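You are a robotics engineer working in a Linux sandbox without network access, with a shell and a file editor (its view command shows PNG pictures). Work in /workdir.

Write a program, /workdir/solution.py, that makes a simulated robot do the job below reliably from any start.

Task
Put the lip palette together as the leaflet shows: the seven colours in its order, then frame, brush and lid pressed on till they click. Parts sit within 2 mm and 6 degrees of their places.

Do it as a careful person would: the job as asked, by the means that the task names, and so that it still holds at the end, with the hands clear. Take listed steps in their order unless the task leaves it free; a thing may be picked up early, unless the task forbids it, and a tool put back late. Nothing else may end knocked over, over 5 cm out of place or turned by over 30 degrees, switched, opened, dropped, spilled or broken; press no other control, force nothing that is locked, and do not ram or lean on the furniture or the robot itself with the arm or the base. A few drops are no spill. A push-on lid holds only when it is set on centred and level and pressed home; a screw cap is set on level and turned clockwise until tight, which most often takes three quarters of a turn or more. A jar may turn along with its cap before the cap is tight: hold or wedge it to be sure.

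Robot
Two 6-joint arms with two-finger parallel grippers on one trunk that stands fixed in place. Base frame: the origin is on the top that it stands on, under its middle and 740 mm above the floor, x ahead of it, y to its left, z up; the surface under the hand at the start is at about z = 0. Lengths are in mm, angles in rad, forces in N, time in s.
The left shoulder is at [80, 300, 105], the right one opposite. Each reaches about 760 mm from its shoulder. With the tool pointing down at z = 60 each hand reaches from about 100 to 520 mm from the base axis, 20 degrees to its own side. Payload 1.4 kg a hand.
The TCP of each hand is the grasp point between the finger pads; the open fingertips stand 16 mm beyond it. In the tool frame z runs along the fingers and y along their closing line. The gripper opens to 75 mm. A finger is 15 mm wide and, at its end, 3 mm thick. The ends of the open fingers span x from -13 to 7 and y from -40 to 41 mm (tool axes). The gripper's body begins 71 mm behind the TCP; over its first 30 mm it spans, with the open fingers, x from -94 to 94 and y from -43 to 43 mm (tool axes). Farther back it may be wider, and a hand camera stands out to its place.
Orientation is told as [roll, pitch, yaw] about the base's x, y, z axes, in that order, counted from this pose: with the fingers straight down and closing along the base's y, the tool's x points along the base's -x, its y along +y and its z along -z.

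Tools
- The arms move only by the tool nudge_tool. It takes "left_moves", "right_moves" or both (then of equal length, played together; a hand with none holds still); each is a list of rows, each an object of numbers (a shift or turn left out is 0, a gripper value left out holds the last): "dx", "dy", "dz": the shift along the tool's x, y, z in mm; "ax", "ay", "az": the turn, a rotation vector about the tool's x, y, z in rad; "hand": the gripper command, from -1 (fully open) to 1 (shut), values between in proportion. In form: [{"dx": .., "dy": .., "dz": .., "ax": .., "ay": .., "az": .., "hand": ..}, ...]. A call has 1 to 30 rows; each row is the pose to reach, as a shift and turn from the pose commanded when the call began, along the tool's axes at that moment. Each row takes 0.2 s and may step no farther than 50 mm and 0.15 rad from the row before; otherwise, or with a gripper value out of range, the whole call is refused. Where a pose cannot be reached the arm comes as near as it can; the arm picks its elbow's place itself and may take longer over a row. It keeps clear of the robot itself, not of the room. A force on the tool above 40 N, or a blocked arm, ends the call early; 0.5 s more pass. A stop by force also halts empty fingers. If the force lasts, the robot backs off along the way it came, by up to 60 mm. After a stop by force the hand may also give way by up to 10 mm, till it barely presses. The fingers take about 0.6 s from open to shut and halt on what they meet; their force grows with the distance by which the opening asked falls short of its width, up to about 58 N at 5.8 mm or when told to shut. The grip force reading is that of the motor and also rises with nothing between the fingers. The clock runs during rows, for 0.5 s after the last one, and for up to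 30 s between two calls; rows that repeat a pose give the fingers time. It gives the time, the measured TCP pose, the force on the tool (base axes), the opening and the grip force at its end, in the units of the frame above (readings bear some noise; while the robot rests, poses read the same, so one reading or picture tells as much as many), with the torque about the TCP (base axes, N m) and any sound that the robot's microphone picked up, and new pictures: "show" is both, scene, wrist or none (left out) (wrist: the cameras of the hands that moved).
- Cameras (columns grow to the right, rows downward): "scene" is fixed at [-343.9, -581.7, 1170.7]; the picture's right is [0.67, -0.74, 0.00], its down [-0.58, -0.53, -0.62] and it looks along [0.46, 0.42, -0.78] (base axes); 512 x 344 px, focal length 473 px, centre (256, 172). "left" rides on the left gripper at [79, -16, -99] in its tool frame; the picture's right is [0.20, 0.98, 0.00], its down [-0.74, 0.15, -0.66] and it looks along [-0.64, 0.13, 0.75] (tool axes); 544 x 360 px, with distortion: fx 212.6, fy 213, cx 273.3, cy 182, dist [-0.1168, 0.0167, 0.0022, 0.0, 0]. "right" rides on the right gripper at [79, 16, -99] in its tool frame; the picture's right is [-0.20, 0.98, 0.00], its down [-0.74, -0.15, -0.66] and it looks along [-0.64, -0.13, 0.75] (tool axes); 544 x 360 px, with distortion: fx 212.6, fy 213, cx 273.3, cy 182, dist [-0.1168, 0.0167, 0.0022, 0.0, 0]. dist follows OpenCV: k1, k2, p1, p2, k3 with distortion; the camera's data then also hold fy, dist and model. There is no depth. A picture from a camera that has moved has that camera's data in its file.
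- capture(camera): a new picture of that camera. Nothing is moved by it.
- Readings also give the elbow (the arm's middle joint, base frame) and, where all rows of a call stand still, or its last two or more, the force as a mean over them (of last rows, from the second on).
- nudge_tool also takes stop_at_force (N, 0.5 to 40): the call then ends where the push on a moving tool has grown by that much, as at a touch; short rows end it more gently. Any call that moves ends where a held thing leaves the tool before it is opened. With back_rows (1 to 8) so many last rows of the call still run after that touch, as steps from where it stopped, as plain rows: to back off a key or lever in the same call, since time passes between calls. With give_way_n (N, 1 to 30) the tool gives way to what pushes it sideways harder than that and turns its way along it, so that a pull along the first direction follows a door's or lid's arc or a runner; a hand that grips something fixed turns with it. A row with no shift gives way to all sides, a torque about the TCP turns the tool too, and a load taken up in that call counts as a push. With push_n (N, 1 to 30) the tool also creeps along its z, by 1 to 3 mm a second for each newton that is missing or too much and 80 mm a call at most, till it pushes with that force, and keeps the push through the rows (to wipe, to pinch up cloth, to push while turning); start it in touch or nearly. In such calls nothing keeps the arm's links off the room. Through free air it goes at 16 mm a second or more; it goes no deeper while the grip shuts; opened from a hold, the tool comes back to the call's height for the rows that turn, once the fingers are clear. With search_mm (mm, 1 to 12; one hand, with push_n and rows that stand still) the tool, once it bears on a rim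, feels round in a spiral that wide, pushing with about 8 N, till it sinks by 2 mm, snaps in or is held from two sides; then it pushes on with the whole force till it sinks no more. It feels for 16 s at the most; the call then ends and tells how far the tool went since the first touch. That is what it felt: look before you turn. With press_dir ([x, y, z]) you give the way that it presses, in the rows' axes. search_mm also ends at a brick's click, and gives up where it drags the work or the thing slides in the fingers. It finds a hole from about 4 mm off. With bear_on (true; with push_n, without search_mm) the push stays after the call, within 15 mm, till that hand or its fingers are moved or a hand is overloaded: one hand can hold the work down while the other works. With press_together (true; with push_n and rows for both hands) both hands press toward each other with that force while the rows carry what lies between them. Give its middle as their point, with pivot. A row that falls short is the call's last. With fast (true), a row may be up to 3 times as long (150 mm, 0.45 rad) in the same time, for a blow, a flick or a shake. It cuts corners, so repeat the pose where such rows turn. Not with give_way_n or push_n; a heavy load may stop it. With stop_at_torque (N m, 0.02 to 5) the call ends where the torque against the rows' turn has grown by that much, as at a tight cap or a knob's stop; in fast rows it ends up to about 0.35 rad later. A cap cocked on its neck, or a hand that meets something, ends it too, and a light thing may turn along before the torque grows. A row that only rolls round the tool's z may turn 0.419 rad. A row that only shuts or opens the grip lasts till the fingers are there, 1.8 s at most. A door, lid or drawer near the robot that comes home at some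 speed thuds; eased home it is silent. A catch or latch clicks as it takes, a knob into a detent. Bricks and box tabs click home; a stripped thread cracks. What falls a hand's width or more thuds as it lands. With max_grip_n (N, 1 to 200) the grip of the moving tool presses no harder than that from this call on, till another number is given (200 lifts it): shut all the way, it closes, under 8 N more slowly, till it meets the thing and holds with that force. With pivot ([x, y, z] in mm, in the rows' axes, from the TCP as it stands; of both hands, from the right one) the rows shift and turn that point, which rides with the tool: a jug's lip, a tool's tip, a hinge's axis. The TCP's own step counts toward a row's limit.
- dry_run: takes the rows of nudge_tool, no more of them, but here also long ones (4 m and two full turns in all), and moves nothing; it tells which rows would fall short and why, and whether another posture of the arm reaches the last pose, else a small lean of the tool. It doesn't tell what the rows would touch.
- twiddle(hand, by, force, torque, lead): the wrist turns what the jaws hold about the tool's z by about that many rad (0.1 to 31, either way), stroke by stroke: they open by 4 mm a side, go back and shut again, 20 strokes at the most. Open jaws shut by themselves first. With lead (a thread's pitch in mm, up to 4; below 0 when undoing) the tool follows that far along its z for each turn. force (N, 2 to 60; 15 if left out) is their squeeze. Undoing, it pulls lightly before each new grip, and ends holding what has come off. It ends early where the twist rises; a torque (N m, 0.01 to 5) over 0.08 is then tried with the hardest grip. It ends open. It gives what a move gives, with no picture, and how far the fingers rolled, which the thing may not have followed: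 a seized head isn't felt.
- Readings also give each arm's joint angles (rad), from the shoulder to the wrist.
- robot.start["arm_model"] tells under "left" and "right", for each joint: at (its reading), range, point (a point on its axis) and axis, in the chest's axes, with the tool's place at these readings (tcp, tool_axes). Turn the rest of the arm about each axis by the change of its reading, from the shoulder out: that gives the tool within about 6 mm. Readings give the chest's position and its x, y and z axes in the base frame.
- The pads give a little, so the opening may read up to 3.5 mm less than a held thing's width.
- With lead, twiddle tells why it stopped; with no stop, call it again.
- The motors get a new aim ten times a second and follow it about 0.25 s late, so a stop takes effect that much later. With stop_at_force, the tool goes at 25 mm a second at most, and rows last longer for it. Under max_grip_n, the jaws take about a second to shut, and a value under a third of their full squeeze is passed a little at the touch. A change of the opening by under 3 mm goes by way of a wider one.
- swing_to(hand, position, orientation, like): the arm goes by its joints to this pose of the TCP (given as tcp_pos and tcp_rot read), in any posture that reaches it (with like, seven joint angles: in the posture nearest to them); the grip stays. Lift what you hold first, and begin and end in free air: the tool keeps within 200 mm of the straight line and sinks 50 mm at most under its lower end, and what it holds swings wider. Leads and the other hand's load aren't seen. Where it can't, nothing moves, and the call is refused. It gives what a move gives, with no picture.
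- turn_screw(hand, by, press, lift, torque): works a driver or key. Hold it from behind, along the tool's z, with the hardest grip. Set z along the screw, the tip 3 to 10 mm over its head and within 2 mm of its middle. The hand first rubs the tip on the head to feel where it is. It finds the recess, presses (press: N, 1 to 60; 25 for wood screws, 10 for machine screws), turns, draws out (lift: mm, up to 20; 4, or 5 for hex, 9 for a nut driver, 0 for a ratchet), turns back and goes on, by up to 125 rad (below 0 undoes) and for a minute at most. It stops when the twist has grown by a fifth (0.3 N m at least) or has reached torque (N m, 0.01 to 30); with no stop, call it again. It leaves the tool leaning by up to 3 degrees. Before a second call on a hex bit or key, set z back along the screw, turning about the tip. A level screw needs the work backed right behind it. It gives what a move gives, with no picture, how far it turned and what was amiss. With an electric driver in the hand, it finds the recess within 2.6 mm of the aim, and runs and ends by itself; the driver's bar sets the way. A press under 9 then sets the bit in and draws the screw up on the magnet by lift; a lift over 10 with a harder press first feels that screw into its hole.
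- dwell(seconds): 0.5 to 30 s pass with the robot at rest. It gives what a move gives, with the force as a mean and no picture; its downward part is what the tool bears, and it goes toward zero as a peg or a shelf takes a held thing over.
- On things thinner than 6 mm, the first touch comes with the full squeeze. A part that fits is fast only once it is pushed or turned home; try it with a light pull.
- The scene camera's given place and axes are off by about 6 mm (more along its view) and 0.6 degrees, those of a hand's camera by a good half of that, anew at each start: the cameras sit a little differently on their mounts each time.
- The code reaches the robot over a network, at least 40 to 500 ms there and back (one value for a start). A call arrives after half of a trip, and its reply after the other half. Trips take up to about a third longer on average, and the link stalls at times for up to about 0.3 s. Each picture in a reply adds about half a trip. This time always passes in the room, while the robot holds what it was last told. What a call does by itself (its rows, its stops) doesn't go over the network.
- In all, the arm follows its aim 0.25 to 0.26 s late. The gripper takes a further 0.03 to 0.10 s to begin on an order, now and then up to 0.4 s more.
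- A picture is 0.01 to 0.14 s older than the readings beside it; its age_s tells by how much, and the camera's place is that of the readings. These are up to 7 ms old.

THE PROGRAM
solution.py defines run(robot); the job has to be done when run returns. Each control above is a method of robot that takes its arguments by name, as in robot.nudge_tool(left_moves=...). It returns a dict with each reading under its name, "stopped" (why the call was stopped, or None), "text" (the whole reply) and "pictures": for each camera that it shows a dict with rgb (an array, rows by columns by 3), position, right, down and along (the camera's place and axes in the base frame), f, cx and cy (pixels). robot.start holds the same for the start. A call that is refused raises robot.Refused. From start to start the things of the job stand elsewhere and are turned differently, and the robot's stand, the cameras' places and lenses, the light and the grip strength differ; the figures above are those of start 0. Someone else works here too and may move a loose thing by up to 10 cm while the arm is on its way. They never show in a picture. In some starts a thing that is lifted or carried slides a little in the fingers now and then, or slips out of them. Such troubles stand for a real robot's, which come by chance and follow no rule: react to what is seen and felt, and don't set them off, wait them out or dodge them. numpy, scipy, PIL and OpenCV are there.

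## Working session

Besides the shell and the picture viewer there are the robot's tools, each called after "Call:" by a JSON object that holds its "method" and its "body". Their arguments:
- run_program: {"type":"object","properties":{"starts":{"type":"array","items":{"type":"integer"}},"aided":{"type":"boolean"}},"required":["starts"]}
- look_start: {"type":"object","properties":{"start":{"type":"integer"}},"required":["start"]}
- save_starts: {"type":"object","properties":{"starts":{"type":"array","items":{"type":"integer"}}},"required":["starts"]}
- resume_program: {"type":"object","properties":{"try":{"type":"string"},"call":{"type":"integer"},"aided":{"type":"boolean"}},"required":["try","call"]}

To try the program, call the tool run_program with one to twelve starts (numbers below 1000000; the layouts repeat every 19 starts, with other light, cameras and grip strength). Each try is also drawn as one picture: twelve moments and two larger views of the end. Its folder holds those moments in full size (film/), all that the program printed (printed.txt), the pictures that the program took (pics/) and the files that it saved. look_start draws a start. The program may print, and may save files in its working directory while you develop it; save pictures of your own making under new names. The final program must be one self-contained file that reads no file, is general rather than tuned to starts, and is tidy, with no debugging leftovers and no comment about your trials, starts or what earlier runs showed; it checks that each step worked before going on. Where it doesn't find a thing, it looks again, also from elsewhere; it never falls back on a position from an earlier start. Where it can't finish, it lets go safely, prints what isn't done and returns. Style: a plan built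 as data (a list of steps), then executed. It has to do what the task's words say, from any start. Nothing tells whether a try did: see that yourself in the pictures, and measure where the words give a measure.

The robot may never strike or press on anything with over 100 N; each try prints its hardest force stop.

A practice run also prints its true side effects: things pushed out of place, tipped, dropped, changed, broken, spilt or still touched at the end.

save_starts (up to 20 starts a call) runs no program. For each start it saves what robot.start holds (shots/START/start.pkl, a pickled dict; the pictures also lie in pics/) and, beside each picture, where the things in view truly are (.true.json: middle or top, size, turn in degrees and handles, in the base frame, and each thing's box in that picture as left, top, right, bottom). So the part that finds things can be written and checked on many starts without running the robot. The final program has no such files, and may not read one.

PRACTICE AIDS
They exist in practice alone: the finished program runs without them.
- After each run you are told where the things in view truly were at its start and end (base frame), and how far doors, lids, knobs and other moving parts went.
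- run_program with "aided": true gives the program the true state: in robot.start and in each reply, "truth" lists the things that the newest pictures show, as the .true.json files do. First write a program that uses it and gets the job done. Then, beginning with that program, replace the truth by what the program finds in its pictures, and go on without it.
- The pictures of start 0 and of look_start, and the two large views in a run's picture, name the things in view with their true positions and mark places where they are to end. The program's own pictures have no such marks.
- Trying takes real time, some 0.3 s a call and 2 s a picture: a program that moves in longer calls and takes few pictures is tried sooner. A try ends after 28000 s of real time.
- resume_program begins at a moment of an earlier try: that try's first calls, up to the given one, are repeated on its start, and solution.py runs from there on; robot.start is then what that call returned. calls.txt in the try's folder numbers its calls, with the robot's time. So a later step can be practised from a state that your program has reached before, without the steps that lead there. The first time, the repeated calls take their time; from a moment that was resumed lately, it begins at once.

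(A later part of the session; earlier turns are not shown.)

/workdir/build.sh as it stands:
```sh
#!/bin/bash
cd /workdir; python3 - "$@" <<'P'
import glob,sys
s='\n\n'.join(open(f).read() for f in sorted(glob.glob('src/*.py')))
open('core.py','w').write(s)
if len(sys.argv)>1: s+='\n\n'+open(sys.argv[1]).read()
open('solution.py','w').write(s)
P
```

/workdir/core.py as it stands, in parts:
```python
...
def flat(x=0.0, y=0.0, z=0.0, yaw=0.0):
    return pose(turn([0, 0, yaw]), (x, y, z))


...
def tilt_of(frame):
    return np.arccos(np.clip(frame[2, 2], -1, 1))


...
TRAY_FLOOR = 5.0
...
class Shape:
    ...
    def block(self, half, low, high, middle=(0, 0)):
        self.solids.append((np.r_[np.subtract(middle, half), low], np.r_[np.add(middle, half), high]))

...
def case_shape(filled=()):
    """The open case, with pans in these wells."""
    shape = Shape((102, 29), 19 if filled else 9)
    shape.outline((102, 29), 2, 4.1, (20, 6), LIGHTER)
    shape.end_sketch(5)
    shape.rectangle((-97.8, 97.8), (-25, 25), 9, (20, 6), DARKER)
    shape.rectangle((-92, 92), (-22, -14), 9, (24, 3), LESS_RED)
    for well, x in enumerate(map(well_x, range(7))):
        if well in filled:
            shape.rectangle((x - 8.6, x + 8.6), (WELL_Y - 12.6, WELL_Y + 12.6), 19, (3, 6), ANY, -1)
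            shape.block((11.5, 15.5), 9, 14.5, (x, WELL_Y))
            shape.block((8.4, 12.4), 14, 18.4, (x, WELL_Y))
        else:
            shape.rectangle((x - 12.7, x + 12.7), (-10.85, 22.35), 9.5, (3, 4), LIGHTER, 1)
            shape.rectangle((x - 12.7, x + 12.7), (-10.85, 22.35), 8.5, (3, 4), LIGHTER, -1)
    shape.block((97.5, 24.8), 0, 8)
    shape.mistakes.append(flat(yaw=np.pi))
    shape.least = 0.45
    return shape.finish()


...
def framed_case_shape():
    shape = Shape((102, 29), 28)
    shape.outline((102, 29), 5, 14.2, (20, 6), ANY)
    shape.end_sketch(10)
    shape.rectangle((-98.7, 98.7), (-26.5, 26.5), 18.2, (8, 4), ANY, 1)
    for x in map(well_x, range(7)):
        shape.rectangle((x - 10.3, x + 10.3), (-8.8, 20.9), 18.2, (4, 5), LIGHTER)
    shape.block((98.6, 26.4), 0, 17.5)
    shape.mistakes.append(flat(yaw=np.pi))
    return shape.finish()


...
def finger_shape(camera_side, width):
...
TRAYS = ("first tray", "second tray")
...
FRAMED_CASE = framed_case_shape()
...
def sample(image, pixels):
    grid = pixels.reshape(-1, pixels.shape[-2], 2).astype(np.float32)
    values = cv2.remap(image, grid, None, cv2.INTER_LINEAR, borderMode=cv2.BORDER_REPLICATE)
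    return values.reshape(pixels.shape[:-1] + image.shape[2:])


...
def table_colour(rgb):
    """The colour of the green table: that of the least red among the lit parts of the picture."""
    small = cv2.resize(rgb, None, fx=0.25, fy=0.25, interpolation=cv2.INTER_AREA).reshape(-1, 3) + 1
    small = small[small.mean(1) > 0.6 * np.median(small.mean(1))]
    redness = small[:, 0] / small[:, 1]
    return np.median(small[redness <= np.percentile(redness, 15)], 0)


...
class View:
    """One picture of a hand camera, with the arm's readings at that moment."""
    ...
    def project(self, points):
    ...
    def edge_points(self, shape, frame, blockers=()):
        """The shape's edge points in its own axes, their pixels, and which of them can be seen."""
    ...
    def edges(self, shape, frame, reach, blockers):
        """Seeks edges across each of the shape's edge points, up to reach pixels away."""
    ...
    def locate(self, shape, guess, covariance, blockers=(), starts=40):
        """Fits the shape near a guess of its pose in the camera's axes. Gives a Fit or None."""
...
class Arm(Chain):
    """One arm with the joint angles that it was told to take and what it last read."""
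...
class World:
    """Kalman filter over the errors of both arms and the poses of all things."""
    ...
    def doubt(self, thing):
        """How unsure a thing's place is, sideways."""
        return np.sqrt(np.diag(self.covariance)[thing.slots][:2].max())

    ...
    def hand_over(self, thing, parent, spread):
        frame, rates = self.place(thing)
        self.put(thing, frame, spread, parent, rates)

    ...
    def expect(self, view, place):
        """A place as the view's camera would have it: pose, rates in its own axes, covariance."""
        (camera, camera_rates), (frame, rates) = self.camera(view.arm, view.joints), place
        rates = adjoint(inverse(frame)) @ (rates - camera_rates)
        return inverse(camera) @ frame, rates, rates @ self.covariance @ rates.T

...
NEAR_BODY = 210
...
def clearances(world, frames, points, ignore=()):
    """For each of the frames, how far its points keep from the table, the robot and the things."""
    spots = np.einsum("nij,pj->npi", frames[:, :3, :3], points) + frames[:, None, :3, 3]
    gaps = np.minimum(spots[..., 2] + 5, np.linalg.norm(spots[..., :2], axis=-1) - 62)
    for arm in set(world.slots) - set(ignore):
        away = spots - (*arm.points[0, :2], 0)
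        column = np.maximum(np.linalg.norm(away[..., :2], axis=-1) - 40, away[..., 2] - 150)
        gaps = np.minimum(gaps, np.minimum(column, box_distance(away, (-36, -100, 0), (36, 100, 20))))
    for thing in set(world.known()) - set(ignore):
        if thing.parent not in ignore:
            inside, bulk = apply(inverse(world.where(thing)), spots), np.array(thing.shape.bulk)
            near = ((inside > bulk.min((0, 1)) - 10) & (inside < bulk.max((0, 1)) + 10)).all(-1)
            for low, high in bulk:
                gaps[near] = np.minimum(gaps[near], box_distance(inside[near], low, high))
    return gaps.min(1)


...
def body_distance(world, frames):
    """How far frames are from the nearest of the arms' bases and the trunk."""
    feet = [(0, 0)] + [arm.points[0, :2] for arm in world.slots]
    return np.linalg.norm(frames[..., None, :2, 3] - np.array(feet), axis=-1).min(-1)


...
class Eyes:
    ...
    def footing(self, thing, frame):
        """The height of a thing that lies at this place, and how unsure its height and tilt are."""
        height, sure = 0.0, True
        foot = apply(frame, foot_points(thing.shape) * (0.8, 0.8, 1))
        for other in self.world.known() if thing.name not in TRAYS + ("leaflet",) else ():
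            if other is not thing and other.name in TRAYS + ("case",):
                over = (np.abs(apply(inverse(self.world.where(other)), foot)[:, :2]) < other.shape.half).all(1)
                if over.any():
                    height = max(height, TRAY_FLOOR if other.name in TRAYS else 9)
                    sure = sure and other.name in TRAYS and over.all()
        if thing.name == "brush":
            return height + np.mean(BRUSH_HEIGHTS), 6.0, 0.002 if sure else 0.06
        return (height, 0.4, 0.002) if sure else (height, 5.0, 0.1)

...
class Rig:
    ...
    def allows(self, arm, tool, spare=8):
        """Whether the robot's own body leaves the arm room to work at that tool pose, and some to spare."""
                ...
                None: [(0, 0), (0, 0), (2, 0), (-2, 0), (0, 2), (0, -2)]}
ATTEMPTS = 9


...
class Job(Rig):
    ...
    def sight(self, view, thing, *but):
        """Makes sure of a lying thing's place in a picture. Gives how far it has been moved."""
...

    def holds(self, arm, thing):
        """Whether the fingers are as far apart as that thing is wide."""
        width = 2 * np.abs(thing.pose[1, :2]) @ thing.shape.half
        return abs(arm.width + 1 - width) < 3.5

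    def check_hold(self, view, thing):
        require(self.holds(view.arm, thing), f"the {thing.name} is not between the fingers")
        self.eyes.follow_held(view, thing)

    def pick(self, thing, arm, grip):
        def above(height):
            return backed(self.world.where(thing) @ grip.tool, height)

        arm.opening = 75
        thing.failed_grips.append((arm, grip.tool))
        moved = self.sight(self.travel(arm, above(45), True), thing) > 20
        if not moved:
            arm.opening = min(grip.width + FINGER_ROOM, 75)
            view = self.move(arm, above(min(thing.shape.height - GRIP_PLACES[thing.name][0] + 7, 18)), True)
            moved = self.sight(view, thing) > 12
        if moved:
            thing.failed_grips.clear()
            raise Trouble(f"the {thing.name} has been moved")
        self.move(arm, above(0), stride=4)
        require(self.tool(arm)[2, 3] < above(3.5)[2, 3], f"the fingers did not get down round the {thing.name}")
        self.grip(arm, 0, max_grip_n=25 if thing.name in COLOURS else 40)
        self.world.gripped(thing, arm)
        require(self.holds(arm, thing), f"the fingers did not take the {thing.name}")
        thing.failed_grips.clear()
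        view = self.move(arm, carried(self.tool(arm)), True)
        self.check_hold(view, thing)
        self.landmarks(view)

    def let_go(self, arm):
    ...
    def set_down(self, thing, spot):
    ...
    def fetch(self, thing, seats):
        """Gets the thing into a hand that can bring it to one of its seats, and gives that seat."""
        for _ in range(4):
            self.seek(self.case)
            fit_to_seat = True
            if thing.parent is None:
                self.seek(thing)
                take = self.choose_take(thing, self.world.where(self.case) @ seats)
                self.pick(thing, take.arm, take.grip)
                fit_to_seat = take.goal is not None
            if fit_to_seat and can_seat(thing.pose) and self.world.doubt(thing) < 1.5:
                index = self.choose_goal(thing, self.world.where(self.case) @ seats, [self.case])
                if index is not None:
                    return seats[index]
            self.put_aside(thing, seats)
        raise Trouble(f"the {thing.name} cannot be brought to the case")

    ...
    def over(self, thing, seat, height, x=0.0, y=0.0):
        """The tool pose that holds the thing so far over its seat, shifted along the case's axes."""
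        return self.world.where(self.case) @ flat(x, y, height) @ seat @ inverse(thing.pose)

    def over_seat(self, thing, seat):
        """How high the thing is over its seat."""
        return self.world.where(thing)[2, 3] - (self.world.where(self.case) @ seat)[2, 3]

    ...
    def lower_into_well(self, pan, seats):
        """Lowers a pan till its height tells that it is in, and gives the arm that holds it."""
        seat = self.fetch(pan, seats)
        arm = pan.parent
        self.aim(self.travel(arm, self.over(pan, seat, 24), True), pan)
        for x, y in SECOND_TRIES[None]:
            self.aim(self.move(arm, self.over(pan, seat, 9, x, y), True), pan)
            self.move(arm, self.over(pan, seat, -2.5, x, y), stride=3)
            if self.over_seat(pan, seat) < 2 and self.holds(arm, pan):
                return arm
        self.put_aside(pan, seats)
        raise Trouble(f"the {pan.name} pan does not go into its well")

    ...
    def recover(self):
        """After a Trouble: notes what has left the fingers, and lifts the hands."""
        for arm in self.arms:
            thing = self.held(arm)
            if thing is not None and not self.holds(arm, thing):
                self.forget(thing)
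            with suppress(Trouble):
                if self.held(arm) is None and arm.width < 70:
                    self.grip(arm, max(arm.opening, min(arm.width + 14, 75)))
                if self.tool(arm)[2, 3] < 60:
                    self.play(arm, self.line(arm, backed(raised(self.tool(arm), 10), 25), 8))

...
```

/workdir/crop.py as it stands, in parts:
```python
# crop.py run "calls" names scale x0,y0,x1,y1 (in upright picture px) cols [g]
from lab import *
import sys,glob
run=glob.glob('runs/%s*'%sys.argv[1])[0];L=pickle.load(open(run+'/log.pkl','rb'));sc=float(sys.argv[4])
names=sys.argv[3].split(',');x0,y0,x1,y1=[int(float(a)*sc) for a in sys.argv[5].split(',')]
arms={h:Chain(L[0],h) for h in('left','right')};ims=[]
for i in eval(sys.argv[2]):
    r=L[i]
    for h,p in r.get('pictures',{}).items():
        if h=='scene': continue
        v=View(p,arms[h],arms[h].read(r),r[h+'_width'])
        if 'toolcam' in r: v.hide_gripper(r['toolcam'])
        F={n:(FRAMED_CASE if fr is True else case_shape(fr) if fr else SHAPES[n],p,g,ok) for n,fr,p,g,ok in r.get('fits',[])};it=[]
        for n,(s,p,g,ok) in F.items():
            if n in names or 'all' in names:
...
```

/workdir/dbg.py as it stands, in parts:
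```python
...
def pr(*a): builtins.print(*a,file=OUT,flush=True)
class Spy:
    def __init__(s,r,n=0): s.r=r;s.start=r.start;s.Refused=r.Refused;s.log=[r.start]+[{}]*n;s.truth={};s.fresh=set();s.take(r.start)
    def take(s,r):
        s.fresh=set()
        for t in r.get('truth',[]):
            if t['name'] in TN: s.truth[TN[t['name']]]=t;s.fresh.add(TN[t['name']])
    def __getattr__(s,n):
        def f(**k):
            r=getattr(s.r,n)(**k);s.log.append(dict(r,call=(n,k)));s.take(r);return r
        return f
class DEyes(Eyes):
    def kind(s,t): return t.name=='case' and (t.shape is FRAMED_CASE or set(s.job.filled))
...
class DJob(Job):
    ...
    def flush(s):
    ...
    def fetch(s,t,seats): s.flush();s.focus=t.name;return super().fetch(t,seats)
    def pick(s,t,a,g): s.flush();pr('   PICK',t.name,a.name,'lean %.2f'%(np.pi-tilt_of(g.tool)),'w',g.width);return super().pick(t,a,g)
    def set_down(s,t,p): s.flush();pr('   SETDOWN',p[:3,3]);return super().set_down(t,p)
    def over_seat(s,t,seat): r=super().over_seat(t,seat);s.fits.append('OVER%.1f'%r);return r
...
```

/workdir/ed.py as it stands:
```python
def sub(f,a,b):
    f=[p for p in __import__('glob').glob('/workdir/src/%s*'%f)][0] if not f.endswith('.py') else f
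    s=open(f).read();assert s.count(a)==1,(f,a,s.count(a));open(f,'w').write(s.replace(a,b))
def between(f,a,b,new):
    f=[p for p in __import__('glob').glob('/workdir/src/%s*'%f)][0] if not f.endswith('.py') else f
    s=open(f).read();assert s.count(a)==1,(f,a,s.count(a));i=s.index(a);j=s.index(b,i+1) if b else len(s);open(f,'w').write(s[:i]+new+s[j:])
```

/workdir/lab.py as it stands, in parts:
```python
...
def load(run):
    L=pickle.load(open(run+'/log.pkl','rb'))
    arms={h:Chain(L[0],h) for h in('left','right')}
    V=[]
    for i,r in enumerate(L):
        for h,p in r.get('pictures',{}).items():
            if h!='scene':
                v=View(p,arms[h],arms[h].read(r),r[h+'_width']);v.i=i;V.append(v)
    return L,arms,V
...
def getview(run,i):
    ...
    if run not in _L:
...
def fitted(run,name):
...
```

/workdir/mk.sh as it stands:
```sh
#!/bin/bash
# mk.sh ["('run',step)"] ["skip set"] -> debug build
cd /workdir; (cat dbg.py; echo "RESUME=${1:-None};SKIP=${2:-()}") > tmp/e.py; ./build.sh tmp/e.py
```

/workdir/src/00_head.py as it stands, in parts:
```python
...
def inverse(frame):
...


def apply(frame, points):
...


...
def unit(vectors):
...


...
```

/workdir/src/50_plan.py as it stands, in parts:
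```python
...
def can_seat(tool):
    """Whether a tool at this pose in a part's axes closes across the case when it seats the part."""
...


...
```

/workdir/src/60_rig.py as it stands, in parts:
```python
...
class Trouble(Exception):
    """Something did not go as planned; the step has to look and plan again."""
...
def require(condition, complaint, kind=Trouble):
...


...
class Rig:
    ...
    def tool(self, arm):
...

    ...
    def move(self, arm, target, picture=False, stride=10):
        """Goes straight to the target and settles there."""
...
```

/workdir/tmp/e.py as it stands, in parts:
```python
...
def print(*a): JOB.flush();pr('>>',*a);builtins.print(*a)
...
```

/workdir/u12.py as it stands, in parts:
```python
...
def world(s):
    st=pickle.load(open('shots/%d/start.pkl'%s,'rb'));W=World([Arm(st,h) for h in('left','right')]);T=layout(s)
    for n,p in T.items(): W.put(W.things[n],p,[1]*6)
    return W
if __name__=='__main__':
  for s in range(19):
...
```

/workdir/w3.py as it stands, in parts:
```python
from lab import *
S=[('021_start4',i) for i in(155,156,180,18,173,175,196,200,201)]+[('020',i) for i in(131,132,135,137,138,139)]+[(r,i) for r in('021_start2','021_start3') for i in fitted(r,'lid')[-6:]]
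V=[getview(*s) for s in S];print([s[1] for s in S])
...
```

```bash
cd /workdir && python3 - <<'P'
from ed import *
sub('70','''        require(self.holds(view.arm, thing), f"the {thing.name} is not between the fingers")
        self.eyes.follow_held''','''        require(view.width > EMPTY_WIDTH, f"the {thing.name} has left the fingers")
        self.eyes.follow_held''')
sub('70','''        require(self.holds(arm, thing), f"the fingers did not take the {thing.name}")
''','''        if not self.holds(arm, thing):
            self.world.hand_over(thing, None, (3, 3, 0, 0, 0, 0.1))
            raise Trouble(f"the fingers did not take the {thing.name}")
''')
sub('70','''            if fit_to_seat and can_seat(thing.pose) and self.world.doubt(thing) < 1.5:''','''            if fit_to_seat and self.holds(thing) and can_seat(thing.pose) and self.world.doubt(thing) < 1.5:''')
sub('70','''        self.check_hold(view, thing)
        require(self.sight(view, self.case)''','''        self.check_hold(view, thing)
        require(self.holds(thing), f"the {thing.name} sits badly in the fingers")
        require(self.sight(view, self.case)''')
sub('70','''    def holds(self, arm, thing):
        """Whether the fingers are as far apart as that thing is wide."""''','''    def holds(self, thing):
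        """Whether the fingers round a thing are as far apart as it is wide."""''')
sub('70','abs(arm.width + 1 - width)','abs(thing.parent.width + 1 - width)')
sub('70','if not self.holds(arm, thing):\n            self.world','if not self.holds(thing):\n            self.world')
sub('70','''            self.move(arm, self.over(pan, seat, -2.5, x, y), stride=3)
            if self.over_seat(pan, seat) < 2 and self.holds(arm, pan):
''','''            for depth in (2.5, 7.5):
                self.move(arm, self.over(pan, seat, -depth, x, y), stride=3)
                if self.over_seat(pan, seat) > 1.2 - depth:
                    break
            if self.over_seat(pan, seat) < 2 and self.holds(pan):
''')
sub('70','if thing is not None and not self.holds(arm, thing):','if thing is not None and arm.width <= EMPTY_WIDTH:')
sub('70','ATTEMPTS = 9','ATTEMPTS = 9\nEMPTY_WIDTH = 3.0')
P
sed -n '/^6[3-8] /p;/^9[7-9] /p;/^10[0-3] /p' runs/021_start2/out.txt | cut -c1-230; echo; sed -n '/^11[3-9] /,/^152 /p' runs/021_start4/out.txt | cut -c1-200
```

```text
63 l nu [374.7  42.9  25.9] Fz1 w29  OVER-0.4 | T [375  44   5] 1 t1 inC [0.1 6. ]
64 l nu [374.6  43.6  25.8] Fz1 w42  | T [375  44   5] 1 t0 inC [0.1 6. ]
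65 l nuP [373.8  43.7  51.7] Fz0 w42  cas:0.51/164 | T [375  44   5] 1 t0 inC [0.1 6. ]
66 l nuP [307.4 200.5  70.5] Fz-0 w75  !cas:0.37/199 red:0.63/47 | T [308 202   5] -178 t0 d [-1.1 -1.5 -0.4] 0.3
67 l nuP [307.3 200.9  41.1] Fz-0 w45  cas:0.44/183/m9 red:0.58/40 | T [308 202   5] -178 t0 d [-1.1 -1.7 -0.4] 0.2
68 l nu [307.1 200.6  25.1] Fz-1 w45  | T [308 202   5] -178 t0 d [-1.1 -1.7 -0.4] 0.2
97 l nuP [316.9  64.3 119.2] Fz-1 w42  cas:0.56/180 
98 l nu [330.5 100.5 119.5] Fz-2 w42  
99 l nuP [342.5  94.6 120.7] Fz0 w42  !cas:0.37/196 !cas:0.37/196 
100 l nu [341.3  93.5 121.2] Fz-0 w56  
101 r nu [ 209.9 -588.6  130. ] Fz1 w56  
102 l nuP [328.9  75.8 118.8] Fz-1 w56  
103 l nuP [315.5  61.4 119.7] Fz-1 w56  

113 l nuP [152.9 139.8  35.3] Fz0 w75  stops so far: 1 cas:0.47/45 fra:0.58/185 | T [169 152   0] 41 t0 d [-0.2  0.4  0.3] 0.6
114 l nu [151.9 137.9  18.1] Fz-0 w75  stops so far: 1 | T [169 152   0] 41 t0 d [-0.2  0.4  0.3] 0.6
115 l nu [152.1 138.4  17.8] Fz-0 w57  stops so far: 1 | T [168 153   0] 41 t0 d [ 0.3 -0.1  0.3] 0.6
116 l nuP [150.9 139.8  42.9] Fz-0 w57  stops so far: 1 fra:0.61/173 SLID[ 0.6  0.1  0.4 -1.2 -0.2 -0.2] !cas:0.43/14 | T [168 155  25] 41 t0 d [-0.6 -0.   0.9] 0.5
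117 l nu [315.7 169.2  55.1] Fz-1 w57  stops so far: 1 | T [334 154  38] -38 t0 inC [116.  19.] dC [-0.4 -0.4  0.2] -0.1
118 l nuP [250.5 293.7  46.5] Fz0 w57  stops so far: 1 fra:0.61/173 cas:0.55/73 | T [251 270  29] -90 t1 inC [  0. -64.] dC [-0.3  0.6 -0.6] -0.2
119 l nuP [250.5 293.4  41.4] Fz-0 w57  stops so far: 1 fra:0.62/173 cas:0.51/90 | T [251 270  24] -90 t1 inC [  0. -64.] dC [ 0.1  0.4 -0.3] 0.1
120 l nuP [313.  293.3  41.8] Fz-1 w57  stops so far: 1 fra:0.58/172 | T [314 269  24] -90 t1 inC [ 1. -1.] dC [-0.7  0.2  0.6] 0.1
121 l nu [314.  293.4  22.3] Fz2 w57  stops so far: 1 | T [315 270   5] -90 t1 inC [0. 0.] dC [0.3 0.3 0.3] -0.0
122 l nu [313.9 294.2  21.8] Fz7 w57  heard: snap stops so far: 1 | T [315 270   5] -90 t2 inC [0. 0.]
123 l nu [313.8 294.2  22.1] Fz-1 w57  stops so far: 1 | T [314 270   5] -90 t1 inC [ 0. -1.]
124 l nu [313.7 293.9  22.1] Fz1 w71  stops so far: 1 | T [315 270   5] -90 t0 inC [0. 0.]
125 l nu [313.5 293.9  52.3] Fz-2 w71  stops so far: 1 | T [315 270   5] -90 t0 inC [0. 0.]
== step 11 ('press_on', 'brush') after call 125 t768 
   PICK brush left lean 0.12 w 8.0
126 l nuP [385.   14.4  77. ] Fz-1 w75  stops so far: 1 bru:0.70/60 | T [386  13  19] -76 t11 d [-0.1 -0.1 -0.1] -0.4
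127 l nuP [385.2  14.9  45.6] Fz-1 w23  stops so far: 1 bru:0.63/60 | T [386  13  19] -76 t11 d [-0.2 -0.1 -0.1] -0.4
128 l nu [384.5  14.   31.9] Fz-2 w23  stops so far: 1 | T [386  13  19] -76 t11 d [-0.2 -0.1 -0.1] -0.4
129 l nu [385.6  14.   32.5] Fz0 w7  stops so far: 1 | T [386  13  19] -77 t11 d [-0.2 -0.1 -0.1] 0.6
130 l nuP [385.   14.   56.3] Fz0 w7  stops so far: 1 bru:0.74/30 | T [385  13  43] -76 t12 d [-0.1 -0.1 -0.5] -0.5
131 l nu [322.4 222.2  76.3] Fz-1 w7  stops so far: 1 | T [322 220  63] 54 t10 inC [50.  7.] dC [-1.9  1.1 -0.1] -0.1
132 l nuP [297.5 269.3  63.2] Fz-1 w7  stops so far: 1 bru:0.66/32 cas:0.49/136 | T [298 269  50] 90 t12 inC [  1. -17.] dC [-1.3  0.7  0.7] 0.3
133 l nuP [296.6 268.   46. ] Fz-1 w7  stops so far: 1 bru:0.56/32 cas:0.49/128 | T [297 267  32] 90 t11 inC [  3. -18.] dC [-1.5 -0.   1. ] -0.2
134 l nu [297.2 269.   37.3] Fz2 w7  stops so far: 1 | T [297 267  24] 90 t11 inC [  3. -18.] dC [-2.5  0.6  0.5] -0.2
135 l nu [297.3 268.5  37. ] Fz7 w7  stops so far: 1 | T [297 267  24] 90 t12 inC [  3. -18.] dC [-2.1  0.9  0.2] -0.2
136 l nu [297.3 267.7  36.6] Fz13 w7  stops so far: 1 | T [297 267  23] 90 t12 inC [  3. -18.] dC [-1.3  1.   0.9] -0.3
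137 l nu [297.3 268.   36.1] Fz17 w7  stops so far: 1 | T [297 267  23] 90 t13 inC [  3. -18.] dC [-1.4  1.   0.3] -0.3
138 l nu [297.7 267.8  35.9] Fz20 w7  stops so far: 1 | T [297 267  23] 90 t12 inC [  3. -18.] dC [-1.2  1.4  0.1] -0.2
139 l nu [296.5 269.3  56. ] Fz0 w7  stops so far: 1 | T [296 268  42] 90 t11 inC [  2. -19.] dC [-2.   0.9  1.3] 0.1
140 l nuP [297.3 270.1  62.1] Fz0 w7  stops so far: 1 bru:0.71/30 cas:0.49/138 | T [297 268  48] 90 t11 inC [  2. -18.] dC [-2.2  0.4  1.3] 0.0
141 l nuP [295.9 269.7  46.6] Fz-1 w7  stops so far: 1 bru:0.60/32 cas:0.46/129 | T [296 269  33] 90 t11 inC [  1. -19.] dC [-1.4  0.4  1. ] 0.0
142 l nu [297.3 266.9  37.5] Fz3 w7  stops so far: 1 | T [297 266  24] 90 t11 inC [  4. -18.] dC [-1.3  0.7  0.9] -0.0
143 l nu [297.5 266.5  37. ] Fz6 w7  stops so far: 1 | T [297 265  24] 90 t12 inC [  5. -18.] dC [-1.9  0.9  0.4] 0.0
144 l nu [297.7 266.2  36.6] Fz12 w7  stops so far: 1 | T [297 265  23] 90 t12 inC [  5. -18.] dC [-1.5  1.1  1. ] -0.1
145 l nu [297.6 265.7  36.3] Fz16 w7  stops so far: 1 | T [298 265  23] 90 t12 inC [  5. -17.] dC [-0.9  0.   0.7] -0.2
146 l nu [297.5 265.6  35.7] Fz20 w7  stops so far: 1 | T [298 264  23] 90 t12 inC [  6. -17.] dC [-1.8  0.1  0.1] -0.2
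147 l nu [297.5 265.7  56.1] Fz0 w7  stops so far: 1 | T [298 265  42] 90 t11 inC [  5. -17.] dC [-1.1 -0.3  1.5] 0.1
148 l nuP [298.4 269.7  62.4] Fz-0 w7  stops so far: 1 bru:0.70/31 cas:0.47/136 | T [298 268  48] 90 t11 inC [  2. -17.] dC [-2.1  0.1  1.6] 0.0
149 l nuP [296.5 269.2  45.7] Fz-1 w7  stops so far: 1 bru:0.60/32 cas:0.48/128 | T [297 268  32] 90 t11 inC [  2. -18.] dC [-1.6  0.3  1.3] 0.0
150 l nu [297.4 271.1  37.4] Fz2 w7  heard: snap stops so far: 1 | T [297 270  24] 90 t11 inC [  0. -18.]
151 l nu [297.5 271.3  37.8] Fz0 w7  stops so far: 1 | T [297 270  24] 90 t11 inC [  0. -18.]
152 l nu [297.4 271.2  37.7] Fz-0 w21  stops so far: 1 | T [297 270  24] 90 t11 inC [  0. -18.]
```

```bash
cd /workdir && ./build.sh && python3 crop.py 021_start2 "[66,99,97,65]" case 2 0,0,544,360 2
```

```text
(no output)
```

View /workdir/tmp/a.png

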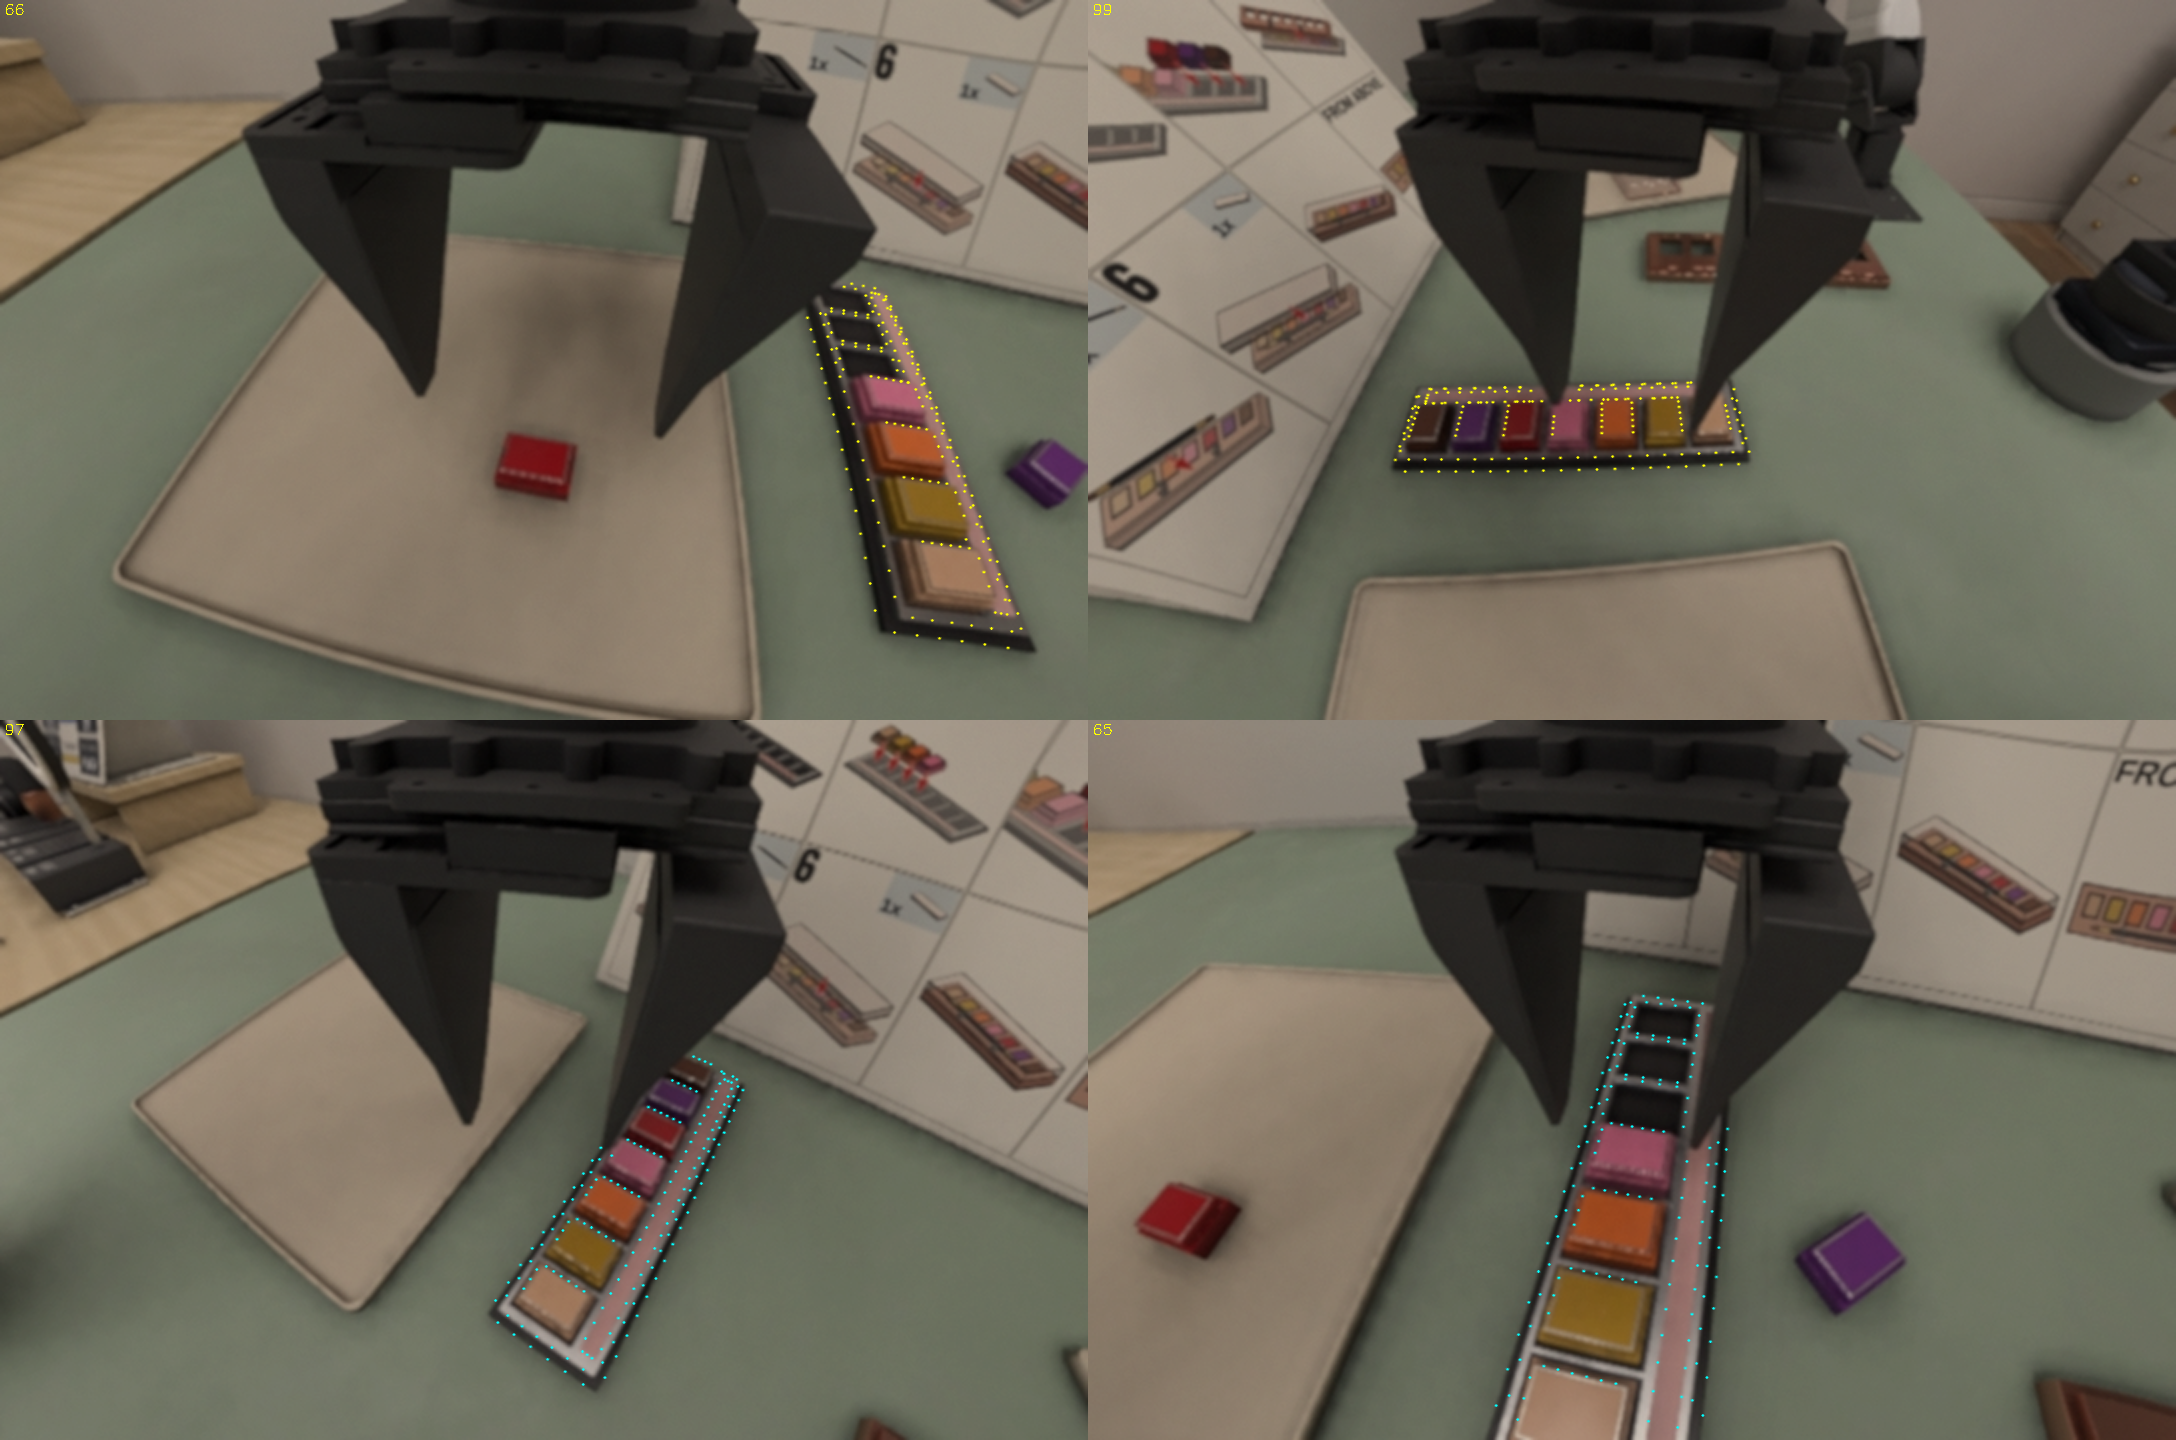

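```bash
cd /workdir && cat > w5.py <<'P'
from lab import *
import collections
def hits(v,shape,p,bl):
    pts,px,seen=v.edge_points(shape,p,bl);e=v.edges(shape,p,2,bl)
    if e is None: return None
    lk=e.strengths*np.exp(-e.offsets**2/(2*.7**2));k=lk.argmax(1)
    return seen,lk.max(1),e.offsets[np.arange(len(k)),k],e.strengths.max(1)
def group(s,p):
    eye=inverse(p)[:3,3];near=((eye-s.points)*s.outward).sum(1)>0;o=[]
    for q,c,n,w in zip(s.points,s.change,near,s.outward):
        k='pan' if q[2]==19 else 'well' if q[2] in(9.5,8.5) else 'pink%d'%w[1] if c[1] else 'silver' if q[2]==9 else 'outl'
        o.append(k+('N' if n else 'F'))
    return np.array(o)
for run in('020_start0','021_start1','021_start2','021_start3','021_start4'):
    S=collections.defaultdict(list);Q=[]
    for i in fitted(run,'case'):
        if i==0: continue
        v=getview(run,i);s,p,g,ok=v.F['case']
        if s is FRAMED_CASE: continue
        bl=[(f[1],lo-(2.5,2.5,0),hi+2.5) for n,f in v.F.items() if n!='case' for lo,hi in f[0].solids]
        h=hits(v,s,p,bl)
        if h is None: continue
        G=group(s,p)[h[0]];Q.append(h[1].mean())
        for k in set(G): S[k].append([h[1][G==k].mean(),h[2][G==k].mean(),h[3][G==k].mean()])
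    print(run,len(Q),np.percentile(Q,[0,10,50,90]).round(2),' '.join('%s %.2f/%.2f/%+.1f'%(k,*np.mean(S[k],0)[[0,2,1]]) for k in sorted(S)))
P
python3 w5.py
```

```text
020_start0 31 [0.49 0.53 0.58 0.66] outlF 0.70/0.81/-0.1 outlN 0.83/0.87/-0.1 panF 0.54/0.84/+0.1 pink-1F 0.33/0.58/+0.5 pink-1N 0.61/0.64/-0.0 pink0F 0.21/0.42/+0.6 pink0N 0.52/0.65/+0.1 pink1F 0.63/0.67/+0.1 pink1N 0.51/0.65/+0.3 silverF 0.70/0.77/+0.1 silverN 0.71/0.89/+0.4 wellF 0.33/0.78/-0.8 wellN 0.59/0.87/-0.5
021_start1 41 [0.44 0.49 0.57 0.65] outlF 0.61/0.79/+0.1 outlN 0.83/0.87/-0.1 panF 0.50/0.76/+0.0 pink-1F 0.51/0.67/+0.3 pink-1N 0.48/0.66/+0.5 pink0F 0.22/0.38/+0.5 pink0N 0.44/0.61/+0.1 pink1F 0.22/0.47/+0.8 pink1N 0.61/0.68/+0.0 silverF 0.58/0.65/+0.1 silverN 0.76/0.90/+0.2 wellF 0.43/0.80/-0.7 wellN 0.58/0.87/-0.6
021_start2 50 [0.37 0.39 0.52 0.57] outlF 0.57/0.71/-0.1 outlN 0.71/0.82/-0.2 panF 0.49/0.79/+0.1 pink-1F 0.36/0.54/+0.5 pink-1N 0.57/0.63/+0.0 pink0F 0.26/0.51/+0.5 pink0N 0.42/0.56/+0.3 pink1F 0.39/0.58/+0.6 pink1N 0.44/0.56/+0.2 silverF 0.59/0.72/+0.2 silverN 0.48/0.84/+0.7 wellF 0.23/0.62/-0.8 wellN 0.57/0.80/-0.4
021_start3 40 [0.48 0.5  0.6  0.67] outlF 0.60/0.72/+0.1 outlN 0.73/0.81/-0.1 panF 0.52/0.82/-0.1 pink-1F 0.54/0.72/+0.2 pink-1N 0.57/0.69/+0.2 pink0F 0.36/0.54/+0.4 pink0N 0.64/0.70/+0.0 pink1F 0.60/0.70/+0.3 pink1N 0.60/0.75/-0.0 silverF 0.63/0.70/+0.1 silverN 0.73/0.91/+0.4 wellF 0.41/0.81/-0.7 wellN 0.59/0.88/-0.5
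021_start4 46 [0.44 0.54 0.59 0.68] outlF 0.69/0.80/+0.0 outlN 0.80/0.89/-0.2 panF 0.52/0.86/+0.1 pink-1F 0.39/0.69/+0.5 pink-1N 0.47/0.65/+0.5 pink0F 0.33/0.59/+0.7 pink0N 0.51/0.62/+0.3 pink1F 0.40/0.53/+0.3 pink1N 0.59/0.68/+0.1 silverF 0.68/0.74/+0.0 silverN 0.72/0.88/+0.4 wellF 0.37/0.78/-0.6 wellN 0.56/0.86/-0.5
```

```bash
cd /workdir && cat > w6.py <<'P'
from lab import *
import sys
def sharp(st,h):
    arm=Arm(st,h);W=World([arm]);v=View(st['pictures'][h],arm,arm.joints,arm.width);g,_,c=W.expect(v,W.tool(arm,arm.joints));s=finger_shape(arm.camera_side,arm.width);f=v.locate(s,g,c)
    pts,px,seen=v.edge_points(s,f.pose);p2=v.project(apply(f.pose,pts+s.along));t=unit(p2-px);n=t[:,::-1]*(-1,1);st_=np.arange(-5,5.01,.25)
    pr=sample(v.rgb.mean(2),px[:,None]+n[:,None]*st_[:,None]);a=np.abs(pr[:,-1]-pr[:,0]);sl=np.abs(pr[:,4:]-pr[:,:-4]).max(1)
    raw=np.asarray(st['pictures'][h]['rgb'],np.float32);d=raw-cv2.GaussianBlur(raw,(0,0),1.5)
    return np.median((a/sl)[a>30])/2.5,np.median(np.abs(d))*1.48,table_colour(raw).mean(),f.quality
if __name__=='__main__':
  for s in eval(sys.argv[1]):
    st=pickle.load(open('shots/%d/start.pkl'%s,'rb'));print(s,' | '.join('blur %.2f noise %.1f bright %3.0f q%.2f'%sharp(st,h) for h in('left','right')))
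P
python3 w6.py "range(19)"
```

```text
0 blur 0.79 noise 1.0 bright 102 q0.86 | blur 0.58 noise 1.1 bright 111 q0.88
1 blur 0.80 noise 1.1 bright 137 q0.86 | blur 0.55 noise 1.2 bright 113 q0.87
2 blur 1.07 noise 1.0 bright 117 q0.81 | blur 0.82 noise 1.1 bright 116 q0.86
3 blur 0.80 noise 1.1 bright  97 q0.86 | blur 0.65 noise 1.0 bright 110 q0.86
4 blur 0.78 noise 1.1 bright 146 q0.86 | blur 0.99 noise 0.9 bright 105 q0.81
5 blur 0.75 noise 1.1 bright 115 q0.86 | blur 0.88 noise 1.2 bright 121 q0.85
6 blur 0.85 noise 1.1 bright 145 q0.85 | blur 0.68 noise 1.1 bright 123 q0.85
7 blur 1.10 noise 1.0 bright 137 q0.80 | blur 0.68 noise 1.2 bright 131 q0.85
8 blur 0.80 noise 1.0 bright 133 q0.86 | blur 0.67 noise 1.1 bright 104 q0.86
9 blur 0.81 noise 1.0 bright 113 q0.85 | blur 0.79 noise 1.2 bright 139 q0.81
10 blur 0.93 noise 1.0 bright 123 q0.84 | blur 1.06 noise 1.0 bright 110 q0.78
11 blur 0.92 noise 1.0 bright 106 q0.85 | blur 1.01 noise 0.9 bright  70 q0.82
12 blur 0.81 noise 1.1 bright 114 q0.85 | blur 0.69 noise 1.2 bright 127 q0.85
13 blur 0.59 noise 1.0 bright 102 q0.86 | blur 0.62 noise 1.1 bright 117 q0.87
14 blur 0.74 noise 1.0 bright 112 q0.86 | blur 0.93 noise 1.2 bright 120 q0.83
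15 blur 0.88 noise 1.1 bright 109 q0.85 | blur 0.78 noise 1.3 bright 122 q0.85
16 blur 0.75 noise 1.1 bright 116 q0.86 | blur 0.65 noise 1.0 bright 104 q0.84
17 blur 0.73 noise 1.1 bright 154 q0.87 | blur 0.62 noise 1.0 bright 119 q0.86
18 blur 0.74 noise 1.0 bright 119 q0.86 | blur 0.85 noise 1.0 bright  90 q0.86
```

```bash
cd /workdir && for r in 020_start0 021_start2 021_start3 021_start4; do sed -n '/step 11/,$p' runs/$r/out.txt | grep -o '!\?cas:[0-9.]*/[0-9]*' | sed 's/cas://' | tr '\n' ' '; echo; done; sed -n '/^7[0-5] /p' runs/021_start1/out.txt | cut -c1-200; python3 crop.py 021_start4 "[141,177,207]" all 1.5 0,0,544,360 2; cp tmp/a.png tmp/b.png; python3 crop.py 021_start1 "[71,72]" all 1.5 0,0,544,360 2 g;  python3 -c "
import cv2,numpy as np
b=cv2.imread('tmp/b.png');a=cv2.imread('tmp/a.png');h,w=b.shape[0]//2,b.shape[1]//2;b[h:,w:]=a[:,-w:];cv2.imwrite('tmp/a.png',b)"
```

```text
0.65/122 0.60/110 0.60/124 0.58/122 
0.58/130 0.61/122 0.56/119 0.58/115 
0.61/146 0.63/133 0.54/134 0.52/128 
0.49/136 0.49/128 0.49/138 0.46/129 0.47/136 0.48/128 0.66/58 0.78/75 0.51/186 0.70/107 0.70/106 !0.32/181 0.65/62 0.77/76 0.50/186 0.52/182 0.58/122 0.58/107 0.54/176 0.49/176 0.54/183 0.46/190 0.51/176 !0.44/176 0.53/182 0.46/176 0.47/176 
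70 l nuP [395.6 -28.3  53.7] Fz0 w42  cas:0.54/181 | T [397 -27   5] 76 t0 inC [0.5 6.3]
71 l nu [221.8 107.3 121.1] Fz1 w75  | T? [160 185   0] -123 t0 d [-2.1 -0.9  0. ] 1.8
72 l nuP [157.7 183.3  66.9] Fz0 w75  !red:0.01/41/c173 | T [135  91   0] -123 t0
73 l nu [167.2 171.8 117.9] Fz-1 w75  | T [135  91   0] -123 t0
74 l nuP [169.4 170.  120.1] Fz0 w75  | T [135  91   0] -123 t0 d [-1.3  0.2 -0. ] 0.9
75 l nuP [133.6  91.8  67.2] Fz-1 w75  cas:0.49/105 red:0.74/40 | T [135  91   0] -123 t0 d [-1.1 -0.5 -0. ] 1.1
```

View /workdir/tmp/a.png

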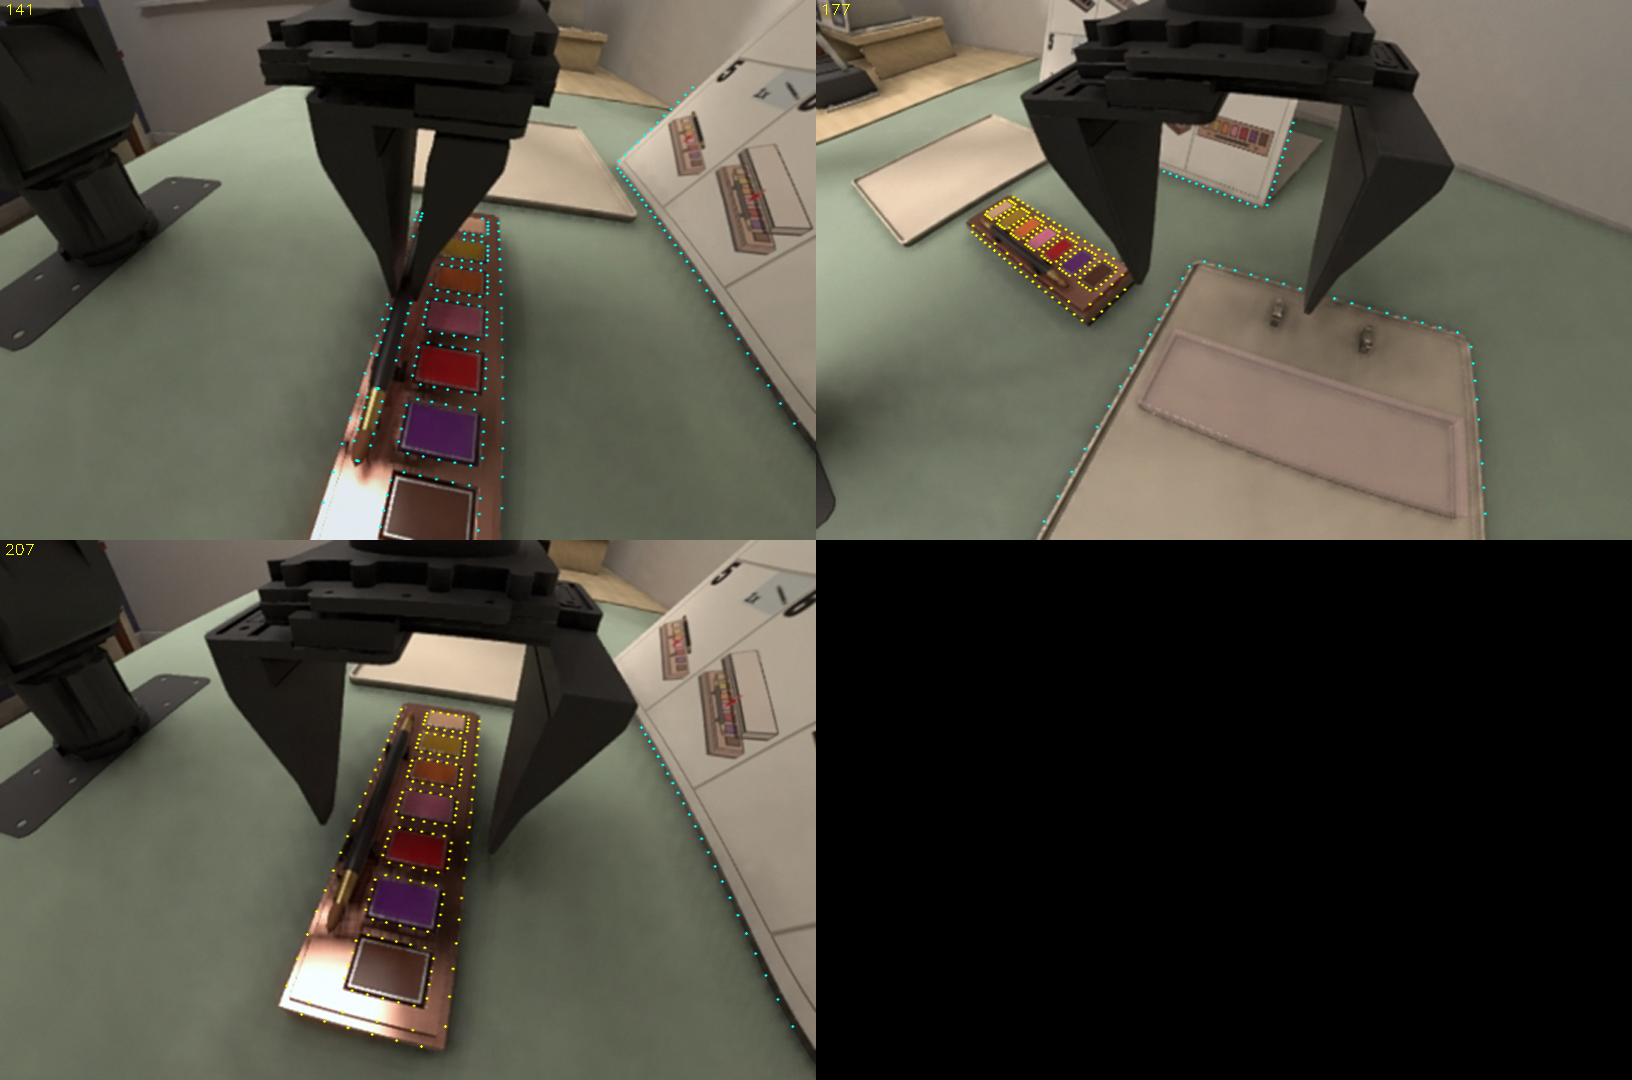

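```bash
cd /workdir && python3 - <<'P'
from ed import *
sub('10','shape.least = 0.45','shape.least = 0.41')
sub('10','''    shape.block((98.6, 26.4), 0, 17.5)
    shape.mistakes.append(flat(yaw=np.pi))
''','''    shape.block((98.6, 26.4), 0, 17.5)
    shape.mistakes.append(flat(yaw=np.pi))
    shape.least = 0.43
''')
sub('50','(36, 100, 20)','(36, 100, 5)')
sub('55','''height = max(height, TRAY_FLOOR if other.name in TRAYS else 9)''','''height = max(height, TRAY_FLOOR if other.name in TRAYS else 0.5 * other.shape.height + 5)''')
sub('dbg.py',"'lean %.2f'%(np.pi-tilt_of(g.tool)),'w',g.width)","'lean %.2f'%(np.pi-tilt_of(g.tool)),'w %.1f'%g.width)")
sub('dbg.py',"    def set_down(s,t,p)","    def allows(s,a,t,*k):\n        r=super().allows(a,t,*k)\n        if body_distance(s.world,t)<=NEAR_BODY: s.flush();pr('   ALLOWS',a.name,t[:3,3],'lean %.2f'%(np.pi-tilt_of(t)),k,r)\n        return r\n    def set_down(s,t,p)")
sub('dbg.py',"""        def f(**k):
            r=getattr(s.r,n)(**k);""","""        def f(**k):
            r=getattr(s.r,n)(**k)
            if n=='dry_run': s.log.append(dict(call=(n,k),text=r['text'])) if COUNT_DRY else 0;return r
            """)
sub('dbg.py',"class Spy:","COUNT_DRY=True\nclass Spy:")
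P
tail -3 runs/022_start0/calls.txt; grep -c dry runs/022_start0/calls.txt; tail -2 runs/022_start0/out.txt | cut -c1-80; ./mk.sh; python3 -m pyflakes core.py 2>/dev/null | head
```

```text
171 257.3 s nudge_tool
172 259.9 s nudge_tool
173 262.9 s nudge_tool
105
67 r nu [400.9 -99.3  16.2] Fz4 w45  lean -0.70 true 0.719 low 0.2 
68 r nu [400.2 -98.6  50.2] Fz0 w45  
```

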